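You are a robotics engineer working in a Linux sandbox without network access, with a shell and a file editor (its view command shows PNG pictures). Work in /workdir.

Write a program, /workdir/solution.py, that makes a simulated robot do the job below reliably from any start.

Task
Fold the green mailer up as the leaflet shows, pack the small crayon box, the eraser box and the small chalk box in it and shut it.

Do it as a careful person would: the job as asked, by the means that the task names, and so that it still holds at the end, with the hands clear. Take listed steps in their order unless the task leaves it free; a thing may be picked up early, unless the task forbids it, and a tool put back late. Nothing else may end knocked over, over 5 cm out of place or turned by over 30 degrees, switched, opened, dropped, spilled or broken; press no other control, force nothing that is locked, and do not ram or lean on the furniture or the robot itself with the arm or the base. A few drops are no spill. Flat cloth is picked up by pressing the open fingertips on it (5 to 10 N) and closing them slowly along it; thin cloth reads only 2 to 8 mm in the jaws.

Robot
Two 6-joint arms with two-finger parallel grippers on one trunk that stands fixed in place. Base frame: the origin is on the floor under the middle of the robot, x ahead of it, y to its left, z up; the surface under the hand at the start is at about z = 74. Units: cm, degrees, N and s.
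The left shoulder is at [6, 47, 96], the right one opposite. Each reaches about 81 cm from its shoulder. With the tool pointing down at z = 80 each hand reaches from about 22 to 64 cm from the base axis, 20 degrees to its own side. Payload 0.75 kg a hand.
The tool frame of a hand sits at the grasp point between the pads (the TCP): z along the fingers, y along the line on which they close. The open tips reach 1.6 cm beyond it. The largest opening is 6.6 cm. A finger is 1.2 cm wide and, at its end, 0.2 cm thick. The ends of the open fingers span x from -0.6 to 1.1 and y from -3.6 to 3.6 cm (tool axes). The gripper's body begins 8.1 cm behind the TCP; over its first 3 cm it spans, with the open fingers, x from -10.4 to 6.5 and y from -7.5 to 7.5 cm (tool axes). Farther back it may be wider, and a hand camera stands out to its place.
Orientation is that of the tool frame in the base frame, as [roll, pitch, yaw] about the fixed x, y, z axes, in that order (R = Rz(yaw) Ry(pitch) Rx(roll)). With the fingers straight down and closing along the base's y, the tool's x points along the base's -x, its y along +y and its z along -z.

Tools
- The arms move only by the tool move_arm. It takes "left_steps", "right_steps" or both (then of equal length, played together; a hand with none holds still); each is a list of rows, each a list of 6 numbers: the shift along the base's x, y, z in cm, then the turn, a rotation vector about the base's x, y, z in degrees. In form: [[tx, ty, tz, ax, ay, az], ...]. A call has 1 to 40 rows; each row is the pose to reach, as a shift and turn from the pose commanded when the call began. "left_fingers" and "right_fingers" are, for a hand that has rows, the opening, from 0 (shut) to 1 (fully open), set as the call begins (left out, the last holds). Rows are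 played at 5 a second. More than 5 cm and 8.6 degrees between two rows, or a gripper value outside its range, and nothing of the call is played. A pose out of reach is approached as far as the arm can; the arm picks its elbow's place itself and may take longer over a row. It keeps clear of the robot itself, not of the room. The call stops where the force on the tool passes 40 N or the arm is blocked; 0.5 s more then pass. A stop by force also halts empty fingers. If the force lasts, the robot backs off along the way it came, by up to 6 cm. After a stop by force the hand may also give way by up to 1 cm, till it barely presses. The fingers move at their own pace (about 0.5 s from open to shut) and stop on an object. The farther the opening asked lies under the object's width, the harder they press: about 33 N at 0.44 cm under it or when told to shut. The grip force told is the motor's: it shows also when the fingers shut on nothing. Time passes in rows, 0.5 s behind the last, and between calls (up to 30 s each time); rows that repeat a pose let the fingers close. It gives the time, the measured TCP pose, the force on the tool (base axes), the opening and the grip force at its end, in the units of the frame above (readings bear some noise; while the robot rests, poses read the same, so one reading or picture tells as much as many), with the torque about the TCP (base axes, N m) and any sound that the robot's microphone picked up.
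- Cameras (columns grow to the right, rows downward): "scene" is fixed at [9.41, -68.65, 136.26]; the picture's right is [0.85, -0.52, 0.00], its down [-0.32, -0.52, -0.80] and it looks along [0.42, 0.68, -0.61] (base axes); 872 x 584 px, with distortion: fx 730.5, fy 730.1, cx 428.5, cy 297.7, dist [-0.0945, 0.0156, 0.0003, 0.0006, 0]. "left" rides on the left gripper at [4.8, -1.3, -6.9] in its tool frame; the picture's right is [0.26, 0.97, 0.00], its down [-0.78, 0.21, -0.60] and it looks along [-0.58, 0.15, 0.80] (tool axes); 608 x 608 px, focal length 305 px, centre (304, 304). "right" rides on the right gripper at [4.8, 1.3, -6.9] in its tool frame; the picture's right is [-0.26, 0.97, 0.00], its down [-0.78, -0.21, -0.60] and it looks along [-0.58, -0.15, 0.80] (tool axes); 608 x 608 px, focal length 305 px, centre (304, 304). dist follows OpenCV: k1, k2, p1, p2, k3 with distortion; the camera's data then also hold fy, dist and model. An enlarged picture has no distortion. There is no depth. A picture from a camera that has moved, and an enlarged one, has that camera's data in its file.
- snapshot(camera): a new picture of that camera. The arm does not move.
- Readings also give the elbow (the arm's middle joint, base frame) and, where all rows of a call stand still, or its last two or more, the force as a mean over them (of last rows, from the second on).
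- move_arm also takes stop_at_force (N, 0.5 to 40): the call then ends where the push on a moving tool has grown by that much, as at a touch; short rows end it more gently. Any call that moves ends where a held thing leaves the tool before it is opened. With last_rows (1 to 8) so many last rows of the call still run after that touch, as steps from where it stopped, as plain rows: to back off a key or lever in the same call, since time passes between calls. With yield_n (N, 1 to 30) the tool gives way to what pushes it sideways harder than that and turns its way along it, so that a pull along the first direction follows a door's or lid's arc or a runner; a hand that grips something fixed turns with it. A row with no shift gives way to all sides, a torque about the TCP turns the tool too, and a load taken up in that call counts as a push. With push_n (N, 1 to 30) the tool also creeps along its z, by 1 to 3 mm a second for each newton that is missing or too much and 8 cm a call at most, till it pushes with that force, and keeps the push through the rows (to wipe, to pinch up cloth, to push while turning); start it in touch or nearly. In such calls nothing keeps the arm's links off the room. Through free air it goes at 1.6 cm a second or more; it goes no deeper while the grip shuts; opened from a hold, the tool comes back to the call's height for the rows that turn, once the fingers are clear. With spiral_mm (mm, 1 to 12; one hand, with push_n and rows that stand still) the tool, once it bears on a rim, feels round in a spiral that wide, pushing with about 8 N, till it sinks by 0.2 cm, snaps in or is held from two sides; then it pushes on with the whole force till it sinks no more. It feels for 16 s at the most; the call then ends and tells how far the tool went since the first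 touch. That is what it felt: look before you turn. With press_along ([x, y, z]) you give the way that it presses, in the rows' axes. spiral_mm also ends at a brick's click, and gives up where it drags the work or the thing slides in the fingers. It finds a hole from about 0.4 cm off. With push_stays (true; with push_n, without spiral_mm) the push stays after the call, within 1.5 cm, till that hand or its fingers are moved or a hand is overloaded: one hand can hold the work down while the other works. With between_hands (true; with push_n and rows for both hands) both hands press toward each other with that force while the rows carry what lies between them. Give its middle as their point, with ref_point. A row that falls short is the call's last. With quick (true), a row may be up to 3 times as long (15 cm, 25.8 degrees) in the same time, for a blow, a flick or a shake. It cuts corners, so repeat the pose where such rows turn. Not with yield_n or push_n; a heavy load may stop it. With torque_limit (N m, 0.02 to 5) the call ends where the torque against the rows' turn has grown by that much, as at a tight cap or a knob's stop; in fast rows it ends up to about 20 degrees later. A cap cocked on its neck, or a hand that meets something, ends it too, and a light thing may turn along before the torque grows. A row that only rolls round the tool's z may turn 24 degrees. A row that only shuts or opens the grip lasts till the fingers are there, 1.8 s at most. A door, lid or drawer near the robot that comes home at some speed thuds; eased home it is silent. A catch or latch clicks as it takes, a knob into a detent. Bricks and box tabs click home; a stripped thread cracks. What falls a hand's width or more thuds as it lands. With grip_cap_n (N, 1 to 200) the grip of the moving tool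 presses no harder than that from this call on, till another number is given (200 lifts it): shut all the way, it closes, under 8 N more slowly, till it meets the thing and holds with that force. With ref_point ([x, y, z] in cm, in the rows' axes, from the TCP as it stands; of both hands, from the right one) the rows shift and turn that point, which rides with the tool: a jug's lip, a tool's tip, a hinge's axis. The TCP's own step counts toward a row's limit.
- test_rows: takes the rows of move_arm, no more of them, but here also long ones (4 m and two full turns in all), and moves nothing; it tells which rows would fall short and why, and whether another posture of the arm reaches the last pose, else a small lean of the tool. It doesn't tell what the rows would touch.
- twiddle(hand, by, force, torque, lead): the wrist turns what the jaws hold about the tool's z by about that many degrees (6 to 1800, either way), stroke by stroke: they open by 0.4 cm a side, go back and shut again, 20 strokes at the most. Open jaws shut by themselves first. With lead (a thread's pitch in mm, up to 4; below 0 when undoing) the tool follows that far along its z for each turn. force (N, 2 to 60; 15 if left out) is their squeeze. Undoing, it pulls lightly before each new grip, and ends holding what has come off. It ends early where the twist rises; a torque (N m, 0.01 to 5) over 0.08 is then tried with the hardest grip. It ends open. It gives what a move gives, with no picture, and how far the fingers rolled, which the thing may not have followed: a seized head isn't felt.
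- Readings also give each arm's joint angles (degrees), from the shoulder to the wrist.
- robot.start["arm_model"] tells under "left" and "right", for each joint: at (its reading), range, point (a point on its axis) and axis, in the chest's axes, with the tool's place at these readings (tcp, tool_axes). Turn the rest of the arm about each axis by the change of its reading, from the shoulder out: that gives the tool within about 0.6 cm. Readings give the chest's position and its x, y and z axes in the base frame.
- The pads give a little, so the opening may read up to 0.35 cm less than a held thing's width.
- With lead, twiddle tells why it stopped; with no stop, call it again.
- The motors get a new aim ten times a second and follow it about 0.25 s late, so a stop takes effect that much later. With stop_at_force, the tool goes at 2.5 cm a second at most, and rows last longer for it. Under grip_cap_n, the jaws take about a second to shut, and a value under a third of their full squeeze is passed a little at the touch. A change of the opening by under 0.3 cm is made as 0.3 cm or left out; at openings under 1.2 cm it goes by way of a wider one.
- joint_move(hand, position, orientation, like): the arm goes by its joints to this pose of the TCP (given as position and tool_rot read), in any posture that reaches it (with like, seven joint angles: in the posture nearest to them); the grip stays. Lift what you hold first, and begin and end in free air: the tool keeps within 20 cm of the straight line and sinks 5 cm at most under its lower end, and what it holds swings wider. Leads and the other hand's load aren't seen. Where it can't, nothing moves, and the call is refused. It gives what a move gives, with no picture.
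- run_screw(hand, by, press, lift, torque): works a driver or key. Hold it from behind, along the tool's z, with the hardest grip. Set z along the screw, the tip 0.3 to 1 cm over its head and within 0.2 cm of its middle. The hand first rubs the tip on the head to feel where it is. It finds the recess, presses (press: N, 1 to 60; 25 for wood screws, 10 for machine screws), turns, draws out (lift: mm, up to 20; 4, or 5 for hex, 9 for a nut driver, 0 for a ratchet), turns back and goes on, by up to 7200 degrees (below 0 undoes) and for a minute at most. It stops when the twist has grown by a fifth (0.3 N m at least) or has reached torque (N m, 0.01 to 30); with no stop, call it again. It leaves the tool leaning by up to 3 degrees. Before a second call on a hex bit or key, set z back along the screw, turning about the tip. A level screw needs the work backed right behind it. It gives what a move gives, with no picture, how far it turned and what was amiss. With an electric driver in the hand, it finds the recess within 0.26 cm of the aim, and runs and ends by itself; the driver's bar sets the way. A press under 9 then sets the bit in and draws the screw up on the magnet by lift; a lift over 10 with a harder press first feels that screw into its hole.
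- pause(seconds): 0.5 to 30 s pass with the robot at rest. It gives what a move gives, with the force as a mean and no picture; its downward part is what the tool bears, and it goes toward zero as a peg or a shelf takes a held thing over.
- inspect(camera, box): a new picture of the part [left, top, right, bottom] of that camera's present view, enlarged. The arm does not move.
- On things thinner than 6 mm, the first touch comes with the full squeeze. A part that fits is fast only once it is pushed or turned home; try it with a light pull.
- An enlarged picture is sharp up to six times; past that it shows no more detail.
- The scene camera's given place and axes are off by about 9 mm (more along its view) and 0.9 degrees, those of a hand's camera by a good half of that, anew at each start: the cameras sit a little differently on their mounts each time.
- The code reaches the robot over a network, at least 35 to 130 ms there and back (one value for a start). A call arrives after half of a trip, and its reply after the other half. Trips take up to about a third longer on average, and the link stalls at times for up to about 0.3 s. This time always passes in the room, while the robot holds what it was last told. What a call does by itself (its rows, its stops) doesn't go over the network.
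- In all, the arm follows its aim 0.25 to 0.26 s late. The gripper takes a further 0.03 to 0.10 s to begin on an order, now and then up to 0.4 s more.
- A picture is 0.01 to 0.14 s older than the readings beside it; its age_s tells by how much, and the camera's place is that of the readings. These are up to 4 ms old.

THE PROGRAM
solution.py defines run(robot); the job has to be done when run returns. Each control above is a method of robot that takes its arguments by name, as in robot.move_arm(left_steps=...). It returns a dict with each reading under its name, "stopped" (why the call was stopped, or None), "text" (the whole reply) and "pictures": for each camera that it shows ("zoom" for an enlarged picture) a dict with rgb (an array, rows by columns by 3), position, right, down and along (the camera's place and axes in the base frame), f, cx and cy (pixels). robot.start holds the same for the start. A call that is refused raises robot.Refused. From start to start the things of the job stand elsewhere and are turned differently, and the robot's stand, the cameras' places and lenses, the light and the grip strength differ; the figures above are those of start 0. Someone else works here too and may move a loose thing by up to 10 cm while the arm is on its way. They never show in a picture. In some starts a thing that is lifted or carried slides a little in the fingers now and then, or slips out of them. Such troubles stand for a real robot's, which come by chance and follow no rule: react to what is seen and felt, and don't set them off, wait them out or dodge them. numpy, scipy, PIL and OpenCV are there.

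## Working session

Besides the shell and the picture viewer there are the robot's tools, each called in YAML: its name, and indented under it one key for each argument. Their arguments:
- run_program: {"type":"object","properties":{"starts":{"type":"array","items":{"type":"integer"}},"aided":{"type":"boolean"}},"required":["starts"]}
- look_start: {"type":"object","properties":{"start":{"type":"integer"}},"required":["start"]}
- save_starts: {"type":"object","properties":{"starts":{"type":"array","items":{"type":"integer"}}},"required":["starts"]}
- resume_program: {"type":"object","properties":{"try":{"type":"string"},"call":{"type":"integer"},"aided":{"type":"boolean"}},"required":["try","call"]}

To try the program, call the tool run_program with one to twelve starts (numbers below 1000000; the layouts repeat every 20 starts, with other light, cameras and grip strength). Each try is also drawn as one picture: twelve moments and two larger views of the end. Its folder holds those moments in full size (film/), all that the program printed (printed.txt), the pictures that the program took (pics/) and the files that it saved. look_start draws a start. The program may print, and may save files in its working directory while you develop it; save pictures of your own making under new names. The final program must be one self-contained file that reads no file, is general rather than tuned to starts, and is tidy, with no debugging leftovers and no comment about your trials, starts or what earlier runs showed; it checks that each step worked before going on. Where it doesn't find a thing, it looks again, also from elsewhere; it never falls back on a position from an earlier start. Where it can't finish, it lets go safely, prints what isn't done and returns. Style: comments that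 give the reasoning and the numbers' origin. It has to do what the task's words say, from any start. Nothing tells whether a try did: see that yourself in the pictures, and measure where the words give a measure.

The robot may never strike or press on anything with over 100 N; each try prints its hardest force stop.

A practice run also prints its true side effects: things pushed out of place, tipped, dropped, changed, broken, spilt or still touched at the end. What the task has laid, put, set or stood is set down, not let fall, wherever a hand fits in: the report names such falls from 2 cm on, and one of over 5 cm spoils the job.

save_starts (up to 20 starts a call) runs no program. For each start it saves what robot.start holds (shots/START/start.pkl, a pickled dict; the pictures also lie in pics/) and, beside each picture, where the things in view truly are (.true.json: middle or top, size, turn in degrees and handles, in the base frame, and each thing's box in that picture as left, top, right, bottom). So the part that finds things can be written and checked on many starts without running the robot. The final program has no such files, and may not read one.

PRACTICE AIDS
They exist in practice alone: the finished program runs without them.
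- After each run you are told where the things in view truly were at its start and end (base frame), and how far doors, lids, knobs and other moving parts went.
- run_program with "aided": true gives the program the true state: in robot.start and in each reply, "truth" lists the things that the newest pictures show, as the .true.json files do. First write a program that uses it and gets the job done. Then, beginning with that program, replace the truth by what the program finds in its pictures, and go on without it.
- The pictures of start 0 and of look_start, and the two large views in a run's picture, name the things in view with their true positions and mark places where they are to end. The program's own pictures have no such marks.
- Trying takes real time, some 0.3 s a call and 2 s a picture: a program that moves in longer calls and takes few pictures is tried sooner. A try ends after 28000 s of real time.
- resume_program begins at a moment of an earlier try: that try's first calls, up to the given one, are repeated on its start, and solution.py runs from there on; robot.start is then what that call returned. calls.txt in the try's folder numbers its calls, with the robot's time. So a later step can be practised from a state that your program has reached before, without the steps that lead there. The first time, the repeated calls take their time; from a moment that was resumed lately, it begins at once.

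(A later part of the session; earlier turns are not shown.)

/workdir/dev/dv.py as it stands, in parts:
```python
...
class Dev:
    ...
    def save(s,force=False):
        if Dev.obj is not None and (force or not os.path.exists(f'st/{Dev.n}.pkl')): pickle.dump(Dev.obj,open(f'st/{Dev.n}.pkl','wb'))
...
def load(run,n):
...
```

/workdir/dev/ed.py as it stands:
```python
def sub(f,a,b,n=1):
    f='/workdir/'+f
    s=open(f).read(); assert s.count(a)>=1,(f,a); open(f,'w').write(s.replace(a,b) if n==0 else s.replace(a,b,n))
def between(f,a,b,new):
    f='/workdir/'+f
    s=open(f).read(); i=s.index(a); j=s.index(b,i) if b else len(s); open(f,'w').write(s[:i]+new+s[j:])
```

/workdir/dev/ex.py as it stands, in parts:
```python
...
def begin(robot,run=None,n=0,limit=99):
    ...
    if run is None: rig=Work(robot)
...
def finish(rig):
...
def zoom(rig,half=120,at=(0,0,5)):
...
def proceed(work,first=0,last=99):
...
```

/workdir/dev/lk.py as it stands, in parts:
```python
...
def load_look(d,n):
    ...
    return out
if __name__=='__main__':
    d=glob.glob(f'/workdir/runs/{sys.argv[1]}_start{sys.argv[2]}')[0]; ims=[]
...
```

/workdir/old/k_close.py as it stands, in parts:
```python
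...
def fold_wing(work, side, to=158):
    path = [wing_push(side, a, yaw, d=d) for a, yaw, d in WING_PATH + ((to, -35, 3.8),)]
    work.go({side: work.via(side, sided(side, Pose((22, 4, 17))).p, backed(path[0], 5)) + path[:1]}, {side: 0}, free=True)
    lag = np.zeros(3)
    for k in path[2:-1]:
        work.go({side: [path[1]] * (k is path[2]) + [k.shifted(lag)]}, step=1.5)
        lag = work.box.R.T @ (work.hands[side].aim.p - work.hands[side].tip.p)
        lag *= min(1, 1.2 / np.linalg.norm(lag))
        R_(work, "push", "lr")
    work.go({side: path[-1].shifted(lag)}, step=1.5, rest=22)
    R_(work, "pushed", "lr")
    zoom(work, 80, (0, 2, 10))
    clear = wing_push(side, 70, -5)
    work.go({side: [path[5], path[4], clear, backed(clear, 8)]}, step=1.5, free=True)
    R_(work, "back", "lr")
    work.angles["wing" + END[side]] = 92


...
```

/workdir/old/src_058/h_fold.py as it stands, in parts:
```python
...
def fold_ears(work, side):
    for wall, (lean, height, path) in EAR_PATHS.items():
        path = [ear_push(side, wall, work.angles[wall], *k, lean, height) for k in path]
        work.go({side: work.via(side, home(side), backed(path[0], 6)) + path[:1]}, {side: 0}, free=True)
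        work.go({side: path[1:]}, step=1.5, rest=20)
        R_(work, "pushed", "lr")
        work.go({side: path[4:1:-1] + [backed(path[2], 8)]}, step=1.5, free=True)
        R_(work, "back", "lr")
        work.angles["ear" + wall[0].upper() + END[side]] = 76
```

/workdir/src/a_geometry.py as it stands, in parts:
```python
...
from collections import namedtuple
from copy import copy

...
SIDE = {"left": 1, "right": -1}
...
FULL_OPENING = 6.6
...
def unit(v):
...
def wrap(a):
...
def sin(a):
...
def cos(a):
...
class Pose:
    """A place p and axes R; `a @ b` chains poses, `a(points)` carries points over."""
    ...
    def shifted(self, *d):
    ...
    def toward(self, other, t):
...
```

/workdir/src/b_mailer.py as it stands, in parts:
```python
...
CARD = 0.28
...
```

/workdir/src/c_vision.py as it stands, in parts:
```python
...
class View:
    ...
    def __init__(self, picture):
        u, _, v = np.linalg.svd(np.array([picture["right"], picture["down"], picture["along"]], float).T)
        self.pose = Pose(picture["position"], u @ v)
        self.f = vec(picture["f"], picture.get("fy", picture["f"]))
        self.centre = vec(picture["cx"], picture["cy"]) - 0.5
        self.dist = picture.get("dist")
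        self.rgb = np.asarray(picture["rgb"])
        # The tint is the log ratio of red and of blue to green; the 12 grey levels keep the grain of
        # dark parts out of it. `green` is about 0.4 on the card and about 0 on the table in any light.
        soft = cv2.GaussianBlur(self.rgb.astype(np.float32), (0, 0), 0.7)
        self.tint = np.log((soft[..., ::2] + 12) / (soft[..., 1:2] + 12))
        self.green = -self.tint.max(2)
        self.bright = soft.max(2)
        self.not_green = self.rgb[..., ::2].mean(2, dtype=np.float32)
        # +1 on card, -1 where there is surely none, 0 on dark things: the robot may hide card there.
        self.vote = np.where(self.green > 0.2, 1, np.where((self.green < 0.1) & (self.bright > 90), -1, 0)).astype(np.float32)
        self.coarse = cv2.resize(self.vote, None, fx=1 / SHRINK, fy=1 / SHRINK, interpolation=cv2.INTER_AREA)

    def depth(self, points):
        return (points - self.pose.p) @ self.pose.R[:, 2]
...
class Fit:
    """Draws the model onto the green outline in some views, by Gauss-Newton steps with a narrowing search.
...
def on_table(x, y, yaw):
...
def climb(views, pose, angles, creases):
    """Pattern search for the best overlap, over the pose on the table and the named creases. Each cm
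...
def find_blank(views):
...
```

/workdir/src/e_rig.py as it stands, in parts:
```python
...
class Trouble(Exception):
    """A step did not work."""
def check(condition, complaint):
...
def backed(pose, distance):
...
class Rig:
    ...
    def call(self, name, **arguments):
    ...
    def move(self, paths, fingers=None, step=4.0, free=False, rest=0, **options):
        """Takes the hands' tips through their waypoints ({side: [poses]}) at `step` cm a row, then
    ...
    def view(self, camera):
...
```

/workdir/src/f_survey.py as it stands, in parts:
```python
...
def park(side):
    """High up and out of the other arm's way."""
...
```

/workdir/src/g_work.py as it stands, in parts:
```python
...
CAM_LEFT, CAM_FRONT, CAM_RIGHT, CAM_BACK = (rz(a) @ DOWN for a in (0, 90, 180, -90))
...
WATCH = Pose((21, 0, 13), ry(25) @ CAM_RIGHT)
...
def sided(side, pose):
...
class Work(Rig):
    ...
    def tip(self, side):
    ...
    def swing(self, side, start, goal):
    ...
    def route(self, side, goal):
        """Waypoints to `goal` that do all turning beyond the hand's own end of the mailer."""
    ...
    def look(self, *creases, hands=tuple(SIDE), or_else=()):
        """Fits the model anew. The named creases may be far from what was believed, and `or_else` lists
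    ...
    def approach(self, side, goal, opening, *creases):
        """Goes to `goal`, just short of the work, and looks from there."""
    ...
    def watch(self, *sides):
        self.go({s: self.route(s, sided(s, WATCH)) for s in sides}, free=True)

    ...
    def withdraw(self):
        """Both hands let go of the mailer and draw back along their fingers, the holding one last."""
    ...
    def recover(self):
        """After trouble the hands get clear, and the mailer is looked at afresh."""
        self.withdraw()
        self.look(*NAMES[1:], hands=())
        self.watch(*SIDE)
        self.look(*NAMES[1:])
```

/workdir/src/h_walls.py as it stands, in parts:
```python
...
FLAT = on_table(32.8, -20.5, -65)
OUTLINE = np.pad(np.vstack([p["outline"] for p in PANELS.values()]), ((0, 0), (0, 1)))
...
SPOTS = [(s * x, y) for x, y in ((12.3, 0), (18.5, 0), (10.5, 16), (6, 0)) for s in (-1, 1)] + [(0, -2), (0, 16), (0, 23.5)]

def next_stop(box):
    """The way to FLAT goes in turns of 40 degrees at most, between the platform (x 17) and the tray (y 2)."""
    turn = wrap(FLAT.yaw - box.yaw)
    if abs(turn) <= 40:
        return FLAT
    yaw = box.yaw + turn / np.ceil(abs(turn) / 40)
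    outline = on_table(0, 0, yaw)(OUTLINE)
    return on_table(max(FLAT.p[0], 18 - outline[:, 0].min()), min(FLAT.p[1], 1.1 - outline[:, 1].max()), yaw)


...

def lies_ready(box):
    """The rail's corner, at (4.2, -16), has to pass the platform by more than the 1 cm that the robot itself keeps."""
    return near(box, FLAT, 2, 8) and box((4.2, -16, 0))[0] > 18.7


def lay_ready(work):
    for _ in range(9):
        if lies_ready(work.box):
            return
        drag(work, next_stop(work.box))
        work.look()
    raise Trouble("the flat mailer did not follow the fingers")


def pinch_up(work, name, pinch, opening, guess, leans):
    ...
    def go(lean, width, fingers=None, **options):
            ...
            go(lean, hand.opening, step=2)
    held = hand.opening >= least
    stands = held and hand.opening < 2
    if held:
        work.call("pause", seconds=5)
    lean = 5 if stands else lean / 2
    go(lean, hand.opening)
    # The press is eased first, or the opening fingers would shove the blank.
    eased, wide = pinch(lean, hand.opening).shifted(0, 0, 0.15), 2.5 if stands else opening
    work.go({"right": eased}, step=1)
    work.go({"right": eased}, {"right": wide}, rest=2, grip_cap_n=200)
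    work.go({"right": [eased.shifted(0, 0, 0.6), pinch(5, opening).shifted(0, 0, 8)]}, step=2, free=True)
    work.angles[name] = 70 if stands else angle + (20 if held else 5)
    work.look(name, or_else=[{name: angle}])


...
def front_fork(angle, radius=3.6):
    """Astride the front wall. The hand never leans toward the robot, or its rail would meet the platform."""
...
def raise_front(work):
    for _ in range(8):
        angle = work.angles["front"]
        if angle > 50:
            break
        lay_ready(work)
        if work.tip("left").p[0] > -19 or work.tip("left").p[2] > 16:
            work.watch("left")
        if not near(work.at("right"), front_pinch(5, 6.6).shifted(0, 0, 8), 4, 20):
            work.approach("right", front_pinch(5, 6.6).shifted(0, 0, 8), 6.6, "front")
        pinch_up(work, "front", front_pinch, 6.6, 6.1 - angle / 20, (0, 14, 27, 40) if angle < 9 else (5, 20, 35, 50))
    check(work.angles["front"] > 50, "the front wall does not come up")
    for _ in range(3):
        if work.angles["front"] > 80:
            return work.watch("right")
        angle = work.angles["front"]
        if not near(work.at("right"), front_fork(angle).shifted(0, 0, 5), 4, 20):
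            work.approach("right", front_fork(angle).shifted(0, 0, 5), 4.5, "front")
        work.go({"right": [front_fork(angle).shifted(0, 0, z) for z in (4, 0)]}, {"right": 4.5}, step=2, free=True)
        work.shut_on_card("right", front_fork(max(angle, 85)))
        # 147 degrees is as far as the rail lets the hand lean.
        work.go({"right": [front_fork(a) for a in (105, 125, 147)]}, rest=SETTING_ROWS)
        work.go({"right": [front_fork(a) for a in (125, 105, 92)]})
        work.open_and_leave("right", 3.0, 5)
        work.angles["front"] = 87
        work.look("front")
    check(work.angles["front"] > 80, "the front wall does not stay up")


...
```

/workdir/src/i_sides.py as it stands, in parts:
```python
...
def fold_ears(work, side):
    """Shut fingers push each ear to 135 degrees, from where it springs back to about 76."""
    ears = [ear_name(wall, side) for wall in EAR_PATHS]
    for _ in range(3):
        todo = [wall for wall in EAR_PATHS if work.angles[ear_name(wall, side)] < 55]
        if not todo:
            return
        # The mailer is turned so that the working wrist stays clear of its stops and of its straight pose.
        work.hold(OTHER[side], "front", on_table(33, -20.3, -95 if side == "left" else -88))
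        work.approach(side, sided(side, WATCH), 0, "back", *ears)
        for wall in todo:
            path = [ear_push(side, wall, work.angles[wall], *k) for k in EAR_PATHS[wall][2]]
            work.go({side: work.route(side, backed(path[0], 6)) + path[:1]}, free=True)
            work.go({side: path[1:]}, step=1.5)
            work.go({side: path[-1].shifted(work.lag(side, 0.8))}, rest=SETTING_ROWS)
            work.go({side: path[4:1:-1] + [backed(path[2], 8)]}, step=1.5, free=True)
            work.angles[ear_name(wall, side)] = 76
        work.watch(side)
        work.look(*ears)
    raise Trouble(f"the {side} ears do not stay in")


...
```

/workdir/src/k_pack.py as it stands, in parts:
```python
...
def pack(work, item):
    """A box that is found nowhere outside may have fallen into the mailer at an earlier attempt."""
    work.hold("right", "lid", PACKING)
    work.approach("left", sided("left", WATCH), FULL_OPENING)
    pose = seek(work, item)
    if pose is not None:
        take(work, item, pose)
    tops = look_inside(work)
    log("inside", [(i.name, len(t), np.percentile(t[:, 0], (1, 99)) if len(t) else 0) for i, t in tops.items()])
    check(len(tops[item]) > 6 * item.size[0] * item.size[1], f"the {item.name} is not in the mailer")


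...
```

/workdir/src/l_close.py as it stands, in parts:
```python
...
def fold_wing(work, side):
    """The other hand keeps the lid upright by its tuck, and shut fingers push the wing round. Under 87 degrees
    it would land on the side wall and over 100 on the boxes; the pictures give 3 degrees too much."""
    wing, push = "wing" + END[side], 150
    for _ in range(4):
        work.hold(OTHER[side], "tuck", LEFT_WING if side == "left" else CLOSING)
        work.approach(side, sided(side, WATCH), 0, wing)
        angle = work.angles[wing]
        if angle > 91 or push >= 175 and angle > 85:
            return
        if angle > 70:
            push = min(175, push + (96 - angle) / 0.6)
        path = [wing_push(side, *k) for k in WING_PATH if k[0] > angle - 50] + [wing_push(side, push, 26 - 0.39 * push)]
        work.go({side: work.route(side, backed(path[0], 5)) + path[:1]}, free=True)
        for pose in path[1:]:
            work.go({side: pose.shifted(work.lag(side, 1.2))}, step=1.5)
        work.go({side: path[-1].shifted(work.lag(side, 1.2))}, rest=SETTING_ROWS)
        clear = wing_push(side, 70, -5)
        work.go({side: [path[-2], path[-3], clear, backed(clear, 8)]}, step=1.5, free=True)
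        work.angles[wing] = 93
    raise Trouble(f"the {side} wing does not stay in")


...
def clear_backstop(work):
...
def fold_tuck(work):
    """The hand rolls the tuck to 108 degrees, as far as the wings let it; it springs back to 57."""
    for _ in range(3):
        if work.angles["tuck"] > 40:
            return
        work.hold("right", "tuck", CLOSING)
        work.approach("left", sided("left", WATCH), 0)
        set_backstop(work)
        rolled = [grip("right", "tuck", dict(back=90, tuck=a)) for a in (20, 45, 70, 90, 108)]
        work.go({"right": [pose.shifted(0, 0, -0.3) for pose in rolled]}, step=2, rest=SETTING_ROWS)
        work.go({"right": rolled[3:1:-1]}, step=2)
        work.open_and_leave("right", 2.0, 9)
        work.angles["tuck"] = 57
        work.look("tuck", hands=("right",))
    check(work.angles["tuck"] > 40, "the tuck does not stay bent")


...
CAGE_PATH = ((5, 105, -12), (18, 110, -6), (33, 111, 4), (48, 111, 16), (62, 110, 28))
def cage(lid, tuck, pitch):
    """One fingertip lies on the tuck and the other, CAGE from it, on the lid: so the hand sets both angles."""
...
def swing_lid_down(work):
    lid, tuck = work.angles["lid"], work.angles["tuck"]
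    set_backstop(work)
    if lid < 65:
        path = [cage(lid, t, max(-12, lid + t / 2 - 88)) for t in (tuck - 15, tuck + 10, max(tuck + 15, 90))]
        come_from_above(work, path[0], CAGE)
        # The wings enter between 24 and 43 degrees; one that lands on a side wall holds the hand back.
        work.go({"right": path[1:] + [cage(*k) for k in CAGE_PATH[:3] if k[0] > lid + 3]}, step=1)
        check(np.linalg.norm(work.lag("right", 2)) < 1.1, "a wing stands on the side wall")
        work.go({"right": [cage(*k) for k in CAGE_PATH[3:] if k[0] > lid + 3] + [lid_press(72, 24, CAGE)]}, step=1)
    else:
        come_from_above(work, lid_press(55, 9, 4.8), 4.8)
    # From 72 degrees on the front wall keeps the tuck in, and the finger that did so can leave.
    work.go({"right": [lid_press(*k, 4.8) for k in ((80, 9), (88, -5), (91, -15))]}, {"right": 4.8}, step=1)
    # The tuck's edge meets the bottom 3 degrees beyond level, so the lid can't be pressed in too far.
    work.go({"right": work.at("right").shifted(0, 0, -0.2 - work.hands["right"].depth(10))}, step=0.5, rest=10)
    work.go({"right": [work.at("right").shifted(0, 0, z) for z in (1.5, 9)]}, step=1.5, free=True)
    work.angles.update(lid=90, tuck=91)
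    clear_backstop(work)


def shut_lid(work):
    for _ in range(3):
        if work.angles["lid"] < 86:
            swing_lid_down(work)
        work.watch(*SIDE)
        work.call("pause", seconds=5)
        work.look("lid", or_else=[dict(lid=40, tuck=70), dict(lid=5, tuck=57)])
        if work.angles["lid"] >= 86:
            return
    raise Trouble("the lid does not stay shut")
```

```bash
cd /workdir; cat > /tmp/e.py <<'E'
from ed import *
between('src/h_walls.py','def next_stop(box):','def lies_ready(box):','''def place_for(yaw):
    """Where the blank, so turned, lies between the platform (x 17) and the tray (y 2)."""
    outline = on_table(0, 0, yaw)(OUTLINE)
    return on_table(max(FLAT.p[0], 18 - outline[:, 0].min()), min(FLAT.p[1], 1.1 - outline[:, 1].max()), yaw)


def drag_ways(work, side, goal):
    """For each spot that the hand reaches all the way to `goal`, its tip poses (base frame), leaning outward."""
    ways = {}
    for spot in SPOTS:
        for lean in (45, 35, 25):
            R = rz(-90) @ sided(side, Pose(R=ry(lean) @ CAM_RIGHT)).R
            path = [Pose(work.box.toward(goal, t)((*spot, CARD / 2)), R) for t in np.linspace(0, 1, 4)]
            if all(map(work.hands[side].reaches, path)):
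                ways[spot] = path
    return ways


def plan_drag(work):
    """The next stop on the way to FLAT, and the hands' paths. Two hands turn the blank best from spots about
    25 cm apart on both sides of its middle. Where the left can't join in, the right only shifts it."""
    def off_middle(*spots):
        return np.linalg.norm(np.mean(spots, 0) - (0, 3))

    turn = wrap(FLAT.yaw - work.box.yaw)
    for most in (40, 20):
        goal = FLAT if abs(turn) <= most else place_for(work.box.yaw + turn / np.ceil(abs(turn) / most))
        left, right = (drag_ways(work, side, goal) for side in ("left", "right"))
        pairs = [(a, b) for a in left for b in right if all(p.p[1] - q.p[1] > 14 for p, q in zip(left[a], right[b]))]
        if pairs:
            a, b = min(pairs, key=lambda k: abs(np.linalg.norm(np.subtract(*k)) - 25) + off_middle(*k))
            return goal, {"left": left[a], "right": right[b]}
    goal = place_for(work.box.yaw)
    right = drag_ways(work, "right", goal)
    check(right, "the flat mailer is out of reach")
    return goal, {"right": right[min(right, key=off_middle)]}


def drag(work):
    """The pads grip the card better than the card does the table, so shut fingertips that press with 9 N steer it."""
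    hands, (_, first) = work.hands, plan_drag(work)
    work.move({s: hands[s].swing(hands[s].aim, first[s][0].shifted(0, 0, 8) if s in first else park(s)) for s in SIDE},
              dict.fromkeys(SIDE, 0), free=True)
    moved = work.look()
    goal, paths = plan_drag(work)
    if moved > 4 or paths.keys() != first.keys():
        return
    work.move({s: p[0].shifted(0, 0, 0.8) for s, p in paths.items()}, free=True)
    paths = {s: [p.shifted(0, 0, -hands[s].depth(9)) for p in path] for s, path in paths.items()}
    work.move({s: p[0] for s, p in paths.items()}, step=1)
    work.move({s: p[1:] for s, p in paths.items()}, step=1.5)
    # The soft arms stay behind. That is made up for, but for the part with which they only pull at each other.
    lag = {s: np.clip(hands[s].aim.p - hands[s].tip.p, -1.5, 1.5) * (1, 1, 0) for s in SIDE}
    line = unit(hands["left"].tip.p - hands["right"].tip.p) * (len(paths) - 1)
    strain = line * (line @ (lag["left"] - lag["right"])) / 2
    work.move({s: hands[s].aim.shifted(lag[s] - SIDE[s] * strain) for s in paths}, step=1)
    work.box = goal
    work.move({s: [hands[s].tip.shifted(0, 0, z) for z in (0, 1, 8)] for s in paths}, step=1.5, free=True)
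    work.look()


''')
sub('src/h_walls.py','''        drag(work, next_stop(work.box))
        work.look()
''','''        drag(work)
''')
E
dev/py /tmp/e.py; cat > dev/reg.py <<'E'
"""regression over saved looks: reg.py [runs...]"""
from lk import *
from multiprocessing import Pool
import c_vision
def one(a):
    d,n=a
    try: L,views=load_look(d,n)
    except Exception as e: return None
    t,tr=L['truth']
    if not t: return None
    creases=L['creases']
    pose,angles=climb(views,L['box'],L['angles'],creases)
    f=Fit([copy(v) for v in views],pose,angles,(0.6,0.6,0.01,0.01,0.01,2),(0.1,0.2),{k:6 if k in creases else 2 for k in angles})
    err={k:f.angles[k]-v for k,v in tr.items() if v is not None}
    return os.path.basename(d),n,len(views),f.support,f.agreement,f.pose.p[:2]-t['centre'][:2],wrap(f.pose.yaw-t['yaw']),err
def allof(runs):
    jobs=[(d,int(os.path.basename(f)[:-4])) for r in runs for d in sorted(glob.glob(f'/workdir/runs/{r}*')) for f in sorted(glob.glob(d+'/looks/*.pkl'),key=lambda s:int(os.path.basename(s)[:-4]))]
    with Pool(8) as p: return [r for r in p.map(one,jobs) if r]
def report(R,show=0.75):
    for d in sorted({r[0] for r in R}):
        Q=[r for r in R if r[0]==d]; off=np.array([r[5] for r in Q]); m=np.median(off,0); e=np.linalg.norm(off-m,axis=1)
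        ang=np.array([abs(v) for r in Q for v in r[7].values()])
        print(d,len(Q),f'support {np.mean([r[3] for r in Q]):.0f} agree mean {np.mean([r[4] for r in Q]):.2f} min {min(r[4] for r in Q):.2f} pos {e.mean():.2f} max {e.max():.2f} yaw {np.mean([abs(r[6]) for r in Q]):.2f} max {max(abs(r[6]) for r in Q):.1f} ang {ang.mean():.2f} n>7 {np.sum(ang>7)}')
        for r,x in zip(Q,e):
            if r[4]<show or x>0.4: print('    ',r[1],r[2],r[3],f'{r[4]:.2f}',(r[5]-m).round(2),f'{r[6]:.1f}',{k:round(v) for k,v in r[7].items() if abs(v)>6})
if __name__=='__main__': report(allof(sys.argv[1:]))
E
nproc; time dev/py dev/reg.py 063 064 065 066 067
```

```text
2
python3.13: can't open file '/tmp/dev/reg.py': [Errno 2] No such file or directory
real	0m0.023s
user	0m0.017s
sys	0m0.000s
```

```bash
cd /workdir; sed -i 's/Pool(8)/Pool(2)/' dev/reg.py; export OMP_NUM_THREADS=1 OPENBLAS_NUM_THREADS=1; time dev/py /workdir/dev/reg.py 063 064 065 066 067
```

```text
063_start10 6 support 372 agree mean 0.68 min 0.27 pos 1.30 max 7.19 yaw 1.27 max 4.0 ang 11.18 n>7 22
     296 2 332 0.68 [-0.02  0.21] -0.9 {'earFR': -15, 'outerR': -41}
     319 2 326 0.74 [ 0.01 -0.05] -1.0 {'topL': 38, 'innerL': 60, 'outerR': -44, 'topR': 9}
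     341 1 97 0.27 [ 1.59 -7.01] 4.0 {'earFL': 30, 'earBL': 12, 'outerL': 56, 'topL': 96, 'innerL': -33, 'wingL': 10, 'wingR': 14}
064_start10 16 support 455 agree mean 0.93 min 0.87 pos 0.19 max 0.51 yaw 0.80 max 1.8 ang 2.68 n>7 12
     371 2 415 0.87 [ 0.35 -0.25] -1.0 {'lid': -6, 'topL': -6}
     393 2 423 0.88 [ 0.33 -0.23] -0.3 {}
     408 1 232 0.97 [ 0.48 -0.15] -1.2 {'earBL': -12}
065_start10 17 support 455 agree mean 0.92 min 0.75 pos 0.18 max 0.88 yaw 0.84 max 2.3 ang 3.66 n>7 26
     359 1 226 0.75 [ 0.86 -0.16] -0.2 {'earFL': -7, 'topL': -6, 'wingL': 6}
     540 1 107 0.95 [0.67 0.26] -1.6 {'front': -8, 'tuck': 24, 'topL': -12, 'innerL': 8, 'topR': -6}
066_start10 13 support 494 agree mean 0.93 min 0.86 pos 0.12 max 0.21 yaw 0.71 max 1.3 ang 2.97 n>7 15
067_start19 3 support 415 agree mean 0.98 min 0.98 pos 0.05 max 0.07 yaw 0.31 max 0.3 ang 0.80 n>7 0
067_start9 40 support 425 agree mean 0.89 min 0.43 pos 0.12 max 0.55 yaw 0.54 max 2.8 ang 1.12 n>7 15
     337 3 478 0.71 [ 0.09 -0.03] -0.0 {'topR': -6, 'innerR': 7}
     343 2 238 0.62 [0.17 0.09] 1.3 {'back': 8, 'topR': -8, 'innerR': 7}
     352 2 199 0.53 [ 0.33 -0.05] 1.7 {'back': 9, 'innerL': 7, 'topR': -8, 'innerR': 7}
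     355 1 75 0.43 [0.4  0.12] 2.0 {'innerL': 7, 'topR': -7, 'innerR': 7}
     358 1 98 0.50 [0.52 0.18] 2.7 {'earFL': -9, 'earBL': -10, 'innerL': 8, 'topR': -7}
     359 1 99 0.51 [0.52 0.16] 2.8 {'earFL': -9, 'earBL': -10, 'innerL': 8, 'topR': -7}
real	0m30.169s
user	0m56.954s
sys	0m0.664s
```

```bash
cd /workdir; dev/py /workdir/dev/lk.py 067 9 337 352 355
```

```text
(no output)
```

View /workdir/pics/m.png

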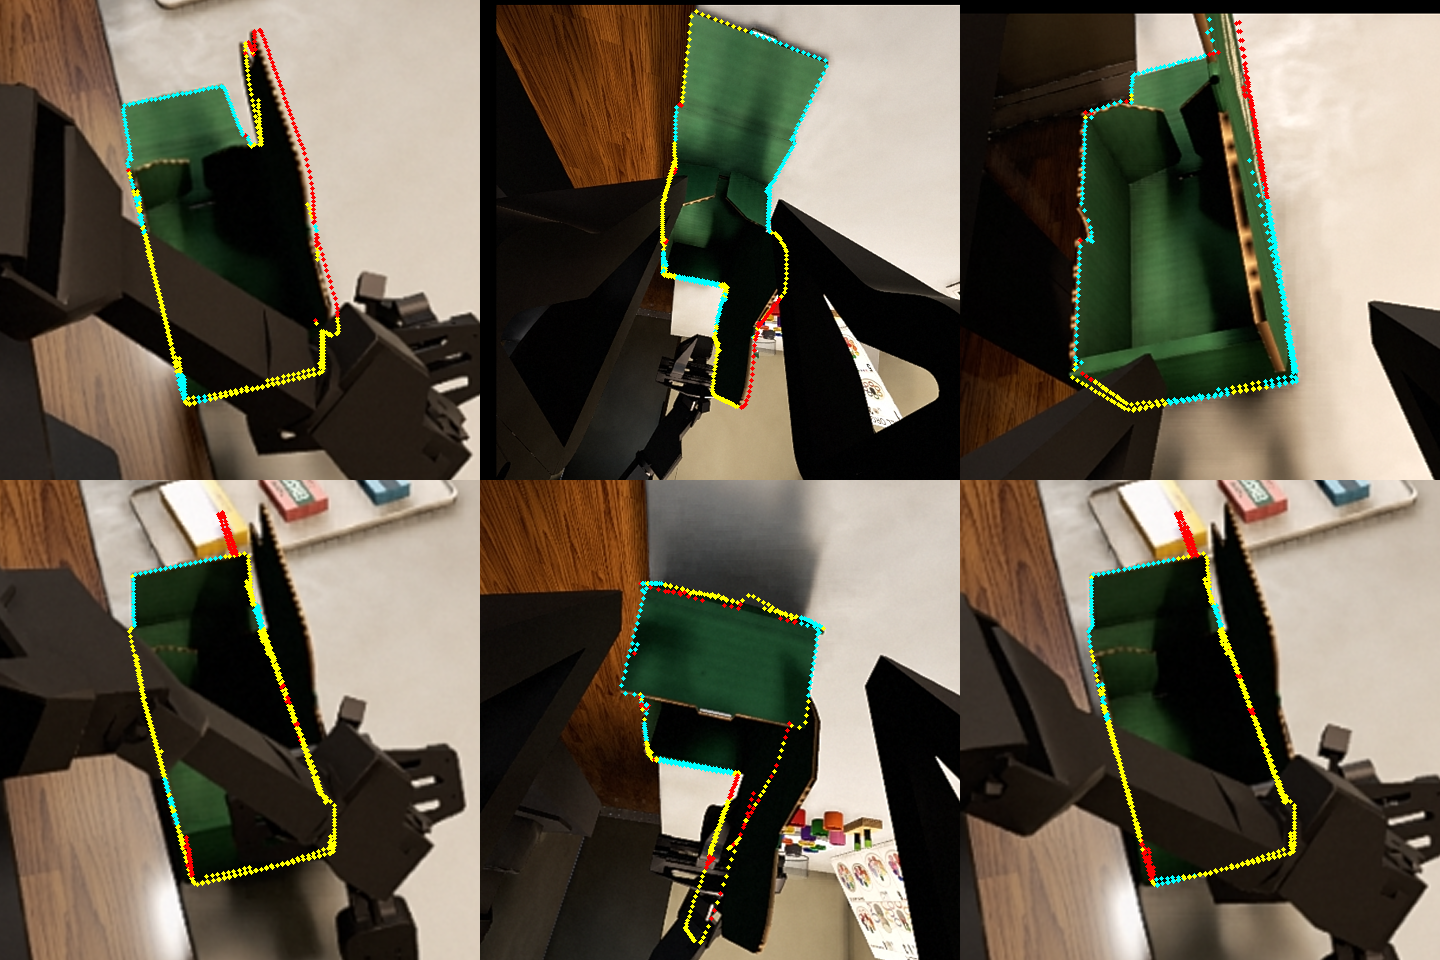

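```bash
cd /workdir; cat > /tmp/e.py <<'E'
from ed import *
sub('src/c_vision.py','''        self.bright = soft.max(2)
''','''        self.bright = soft.max(2)
        # Against the light the card is nearly black, yet still green when pooled with its dark neighbours.
        dark = (self.bright < 24).astype(np.float32)[..., None]
        pooled = cv2.GaussianBlur(np.dstack([self.rgb * dark, dark]), (0, 0), 2.5)
        red, green, blue = np.moveaxis(pooled[..., :3] + pooled[..., 3:] + 1e-6, 2, 0)
        self.green = np.where(dark[..., 0], np.maximum(self.green, np.log(green / np.maximum(red, blue)) - 0.1), self.green)
''')
E
dev/py /tmp/e.py; cat > /tmp/a.py <<'E'
from lk import *
d='/workdir/runs/067_start9'; ims=[]
for n in (337,352):
    L,views=load_look(d,n)
    for v in views:
        im=v.rgb.copy(); im[v.vote>0]=(im[v.vote>0]*0.5+(127,0,127)).astype(np.uint8); ims.append(cv2.resize(im[:,max(0,im.shape[1]//2-350):][:584,:608],(480,480)))
L,views=load_look('/workdir/runs/066_start10',sorted(int(f[:-4]) for f in os.listdir('/workdir/runs/066_start10/looks'))[-3]); v=views[-1]; im=v.rgb.copy(); im[v.vote>0]=(im[v.vote>0]*0.5+(127,0,127)).astype(np.uint8); ims.append(cv2.resize(im,(480,480)))
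Image.fromarray(np.vstack([np.hstack(ims[i:i+3]) for i in range(0,len(ims),3)])).save('/workdir/pics/m.png')
E
dev/py /tmp/a.py; export OMP_NUM_THREADS=1 OPENBLAS_NUM_THREADS=1; time dev/py /workdir/dev/reg.py 064 065 066 067
```

```text
064_start10 16 support 490 agree mean 0.93 min 0.86 pos 0.18 max 0.47 yaw 0.81 max 1.8 ang 2.73 n>7 13
     371 2 432 0.86 [ 0.32 -0.24] -1.0 {'lid': -6, 'topL': -6}
     408 1 249 0.97 [ 0.44 -0.16] -1.2 {'earBL': -12}
065_start10 17 support 490 agree mean 0.91 min 0.71 pos 0.24 max 0.96 yaw 0.78 max 2.2 ang 3.69 n>7 26
     359 1 231 0.75 [ 0.81 -0.15] -0.2 {'earFL': -8, 'topL': -6, 'wingL': 6}
     413 1 193 0.71 [ 0.94 -0.21] 0.0 {'earFL': -10, 'topL': -7, 'innerL': 7, 'wingL': 6}
     540 1 115 0.96 [0.81 0.31] -1.3 {'front': -7, 'tuck': 24, 'topL': -12, 'innerL': 8, 'topR': -6}
066_start10 13 support 535 agree mean 0.94 min 0.86 pos 0.12 max 0.21 yaw 0.71 max 1.3 ang 2.97 n>7 15
067_start19 3 support 415 agree mean 0.97 min 0.94 pos 0.05 max 0.07 yaw 0.31 max 0.3 ang 0.80 n>7 0
067_start9 40 support 443 agree mean 0.92 min 0.60 pos 0.11 max 0.66 yaw 0.52 max 3.5 ang 1.16 n>7 14
     230 3 418 0.85 [-0.46 -0.1 ] 0.0 {}
     358 1 165 0.60 [ 0.64 -0.07] 3.5 {'earFL': -9, 'earBL': -10, 'wingL': -6, 'topR': -7, 'wingR': 8}
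     359 1 172 0.62 [ 0.66 -0.02] 3.5 {'earFL': -9, 'earBL': -10, 'wingL': -7, 'topR': -7, 'wingR': 8}
real	0m28.315s
user	0m53.655s
sys	0m1.072s
```

View /workdir/pics/m.png

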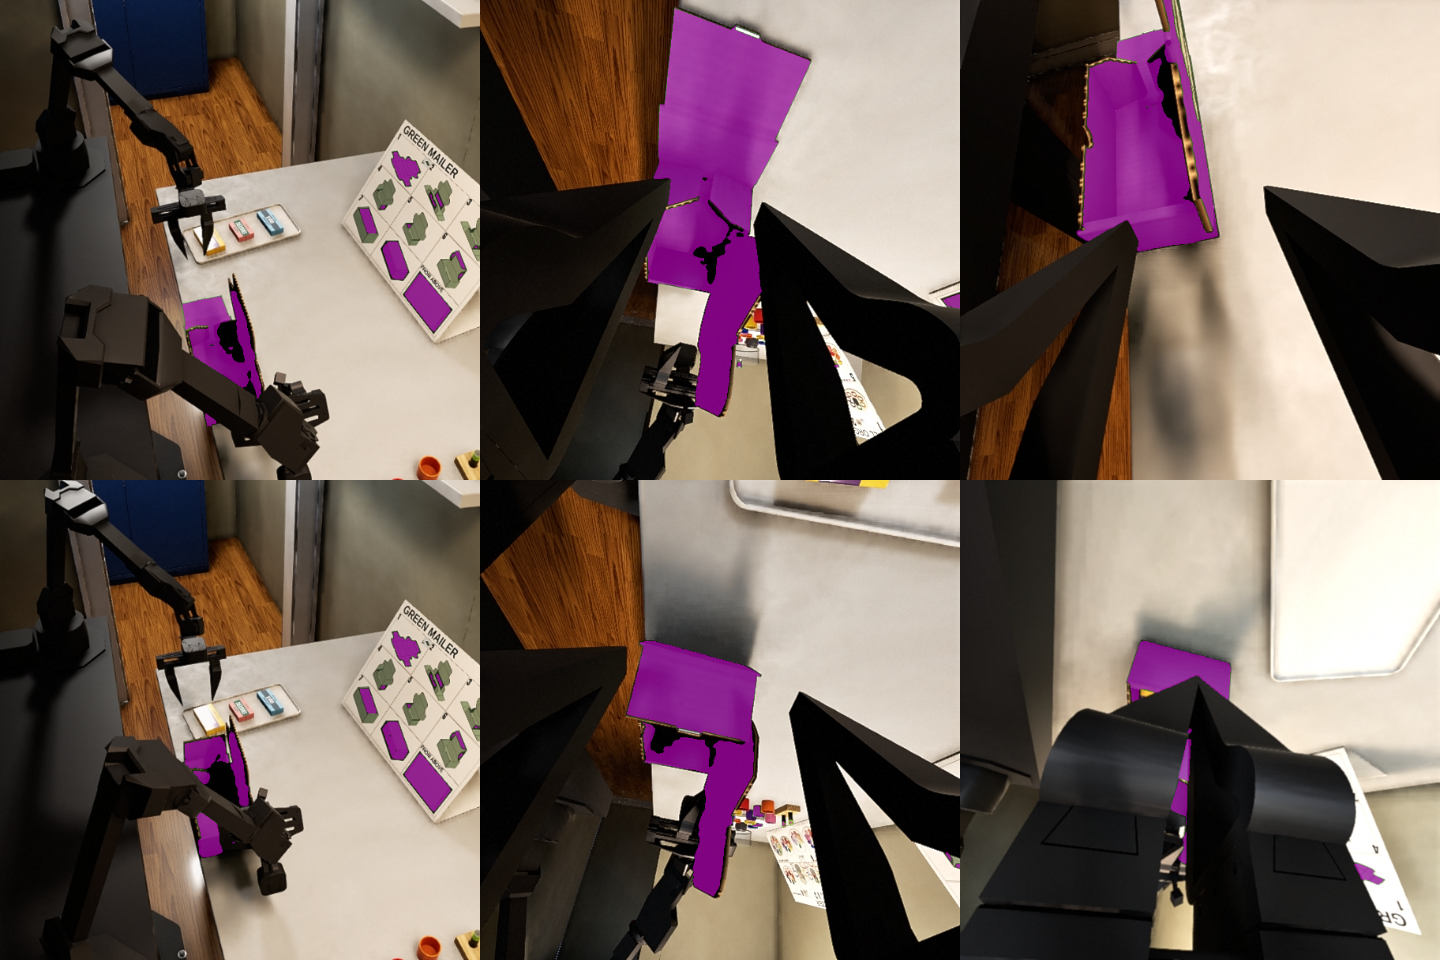

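```bash
cd /workdir; cat > /tmp/e.py <<'E'
from ed import *
g='src/g_work.py'
sub(g,'''        self.go({s: self.route(s, sided(s, WATCH)) for s in sides}, free=True)''',
'''        self.go({s: self.route(s, sided(s, WATCH)) for s in sides}, dict.fromkeys(sides, FULL_OPENING), free=True)''')
between(g,'''        self.withdraw()
        self.look(*NAMES[1:], hands=())''',None,'''        self.withdraw()
        if self.angles["back"] < 20:
            self.move({s: hand.swing(hand.aim, park(s)) for s, hand in self.hands.items()}, free=True)
            blank, share = find_blank([self.view("scene")])
            self.box = blank if share > 0.6 else self.box
        else:
            with suppress(Trouble):
                self.look(*NAMES[1:], hands=())
            self.watch(*SIDE)
        self.look(*NAMES[1:])
''')
sub('src/a_geometry.py','from copy import copy','from contextlib import suppress\nfrom copy import copy')
h='src/h_walls.py'
between(h,'''    eased, wide = pinch(lean''','''    work.angles[name] = 70''','''    eased = pinch(lean, hand.opening).shifted(0, 0, 0.2)
    work.go({"right": eased}, step=1)
    work.go({"right": eased}, {"right": hand.opening + (2.2 if stands else 0.8)}, rest=2, grip_cap_n=200)
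    work.go({"right": eased.shifted(0, 0, 1.5)}, step=1)
    work.go({"right": pinch(5, opening).shifted(0, 0, 8)}, {"right": opening}, step=2, free=True)
''')
sub(h,'''        if angle > 50:
            break''','''        if angle > 40:
            break''')
sub(h,'check(work.angles["front"] > 50,','check(work.angles["front"] > 40,')
sub(h,'''shifted(0, 0, 5), 4.5, "front")
        work.go({"right": [front_fork(angle).shifted(0, 0, z) for z in (4, 0)]}, {"right": 4.5}''','''shifted(0, 0, 5), 5.4, "front")
        work.go({"right": [front_fork(angle).shifted(0, 0, z) for z in (4, 0)]}, {"right": 5.4}''')
i='src/i_sides.py'
sub(i,'work.approach(side, sided(side, WATCH), 0, "back", *ears)','work.approach(side, sided(side, WATCH), FULL_OPENING, "back", *ears)')
sub(i,'''backed(path[0], 6)) + path[:1]}, free=True)''','''backed(path[0], 6)) + path[:1]}, {side: 0}, free=True)''')
l='src/l_close.py'
sub(l,'work.approach(side, sided(side, WATCH), 0, wing)','work.approach(side, sided(side, WATCH), FULL_OPENING, wing)')
sub(l,'''backed(path[0], 5)) + path[:1]}, free=True)''','''backed(path[0], 5)) + path[:1]}, {side: 0}, free=True)''')
sub(l,'work.approach("left", sided("left", WATCH), 0)','work.approach("left", sided("left", WATCH), FULL_OPENING)')
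sub(l,'''        check(np.linalg.norm(work.lag("right", 2)) < 1.1, "a wing stands on the side wall")
''','''        if np.linalg.norm(work.lag("right", 2)) > 1.1:
            work.go({"right": [cage(*k) for k in CAGE_PATH[1::-1]] + path[::-1] + [path[0].shifted(0, 0, 6)]}, step=2, free=True)
            return clear_backstop(work)
''')
between(l,'def shut_lid(work):',None,'''def shut_lid(work):
    for _ in range(3):
        if work.angles["lid"] < 86:
            swing_lid_down(work)
        work.watch(*SIDE)
        work.call("pause", seconds=5)
        work.look("lid", or_else=[dict(lid=40, tuck=70), dict(lid=5, tuck=57)])
        if work.angles["lid"] >= 86:
            return
        if work.angles["lid"] < 25:
            work.angles["tuck"] = 60
            for side in SIDE:
                fold_wing(work, side)
            fold_tuck(work)
    raise Trouble("the lid does not stay shut")
''')
E
dev/py /tmp/e.py; cat > /tmp/a.py <<'E'
from lay import *
from ex import *
w=load('067_start19',37); w.__class__=Work
def sim(b):
    out=[]; w.box=b
    for k in range(9):
        if lies_ready(w.box): break
        try:
            g,p=plan_drag(w); out.append(f'{len(p)}:{g.yaw:.0f}')
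        except Trouble: out.append('FAIL'); break
        w.box=g
    return out
print([sim(L[s]['box']) for s in range(20)])
rng=np.random.default_rng(0); bad=0
for s in range(20):
  for k in range(6):
    b=L[s]['box']; a=rng.uniform(0,360); b=on_table(b.p[0]+8*cos(a),b.p[1]+8*sin(a),b.yaw+rng.uniform(-20,20)); o=sim(b)
    if 'FAIL' in o or len(o)>4: print('bad',s,b.p[:2],round(b.yaw),o)
print([(y,len(sim(on_table(38,-16,y))),'FAIL' in sim(on_table(38,-16,y))) for y in range(-180,180,20)])
E
dev/py /tmp/a.py
cat > solution.py <<'E'
import sys; sys.path.insert(0,'/workdir/dev')
from ex import *
def run(robot):
    work=begin(robot,limit=5)
    try: proceed(work)
    except SystemExit: pass
    if work.box: zoom(work,80)
    finish(work)
E
```

```text
[['2:-65'], ['2:-65'], ['2:-65'], ['2:-65'], ['2:-65'], ['2:-65'], ['2:-65'], ['2:-65'], ['2:-65'], ['2:-94', '2:-65'], ['2:-65'], ['2:-90', '2:-65'], ['2:-100', '2:-65'], ['2:-88', '2:-65'], ['2:-65'], ['2:-91', '2:-65'], ['2:-65'], ['2:-65'], ['2:-65'], ['2:8', '2:-28', '2:-65']]
bad 9 [ 39.66 -18.35] -142 ['1:-142', '1:-142', '1:-142', '1:-142', '1:-142', '1:-142', '1:-142', '1:-142', '1:-142']
bad 9 [ 48.42 -13.95] -140 ['1:-140', '1:-140', '1:-140', '1:-140', '1:-140', '1:-140', '1:-140', '1:-140', '1:-140']
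bad 9 [ 45.54 -17.22] -140 ['1:-140', '1:-140', '1:-140', '1:-140', '1:-140', '1:-140', '1:-140', '1:-140', '1:-140']
bad 12 [ 39.88 -15.5 ] -139 ['1:-139', '1:-139', '1:-139', '1:-139', '1:-139', '1:-139', '1:-139', '1:-139', '1:-139']
bad 19 [ 31.31 -17.18] 57 ['1:57', '2:26', '2:-4', '2:-35', '2:-65']
bad 19 [ 31.32 -16.24] 65 ['1:65', '2:32', '2:-0', '2:-33', '2:-65']
[(-180, 9, False), (-160, 9, False), (-140, 9, False), (-120, 2, False), (-100, 1, False), (-80, 1, False), (-60, 1, False), (-40, 1, False), (-20, 2, False), (0, 2, False), (20, 3, False), (40, 3, False), (60, 4, False), (80, 5, False), (100, 5, False), (120, 9, False), (140, 9, False), (160, 9, False)]
```

```bash
cd /workdir; sed -i 's/min(FLAT.p\[1\], 1.1 - outline\[:, 1\].max())/1.1 - outline[:, 1].max()/' src/h_walls.py; dev/py /tmp/a.py | tail -4
```

```text
[['2:-65'], ['2:-65'], ['2:-65'], ['2:-65'], ['2:-65'], ['2:-65'], ['2:-65'], ['2:-65'], ['2:-65'], ['2:-94', '2:-65'], ['2:-65'], ['2:-90', '2:-65'], ['2:-100', '2:-65'], ['2:-88', '2:-65'], ['2:-65'], ['2:-91', '2:-65'], ['2:-65'], ['2:-65'], ['2:-65'], ['2:8', '2:-28', '2:-65']]
bad 19 [ 31.31 -17.18] 57 ['1:57', '2:26', '2:-4', '2:-35', '2:-65']
bad 19 [ 31.32 -16.24] 65 ['1:65', '2:32', '2:-0', '2:-33', '2:-65']
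[(-180, 4, False), (-160, 3, False), (-140, 3, False), (-120, 2, False), (-100, 1, False), (-80, 1, False), (-60, 1, False), (-40, 1, False), (-20, 2, False), (0, 2, False), (20, 3, False), (40, 3, False), (60, 4, False), (80, 5, False), (100, 5, False), (120, 5, False), (140, 5, False), (160, 4, False)]
```

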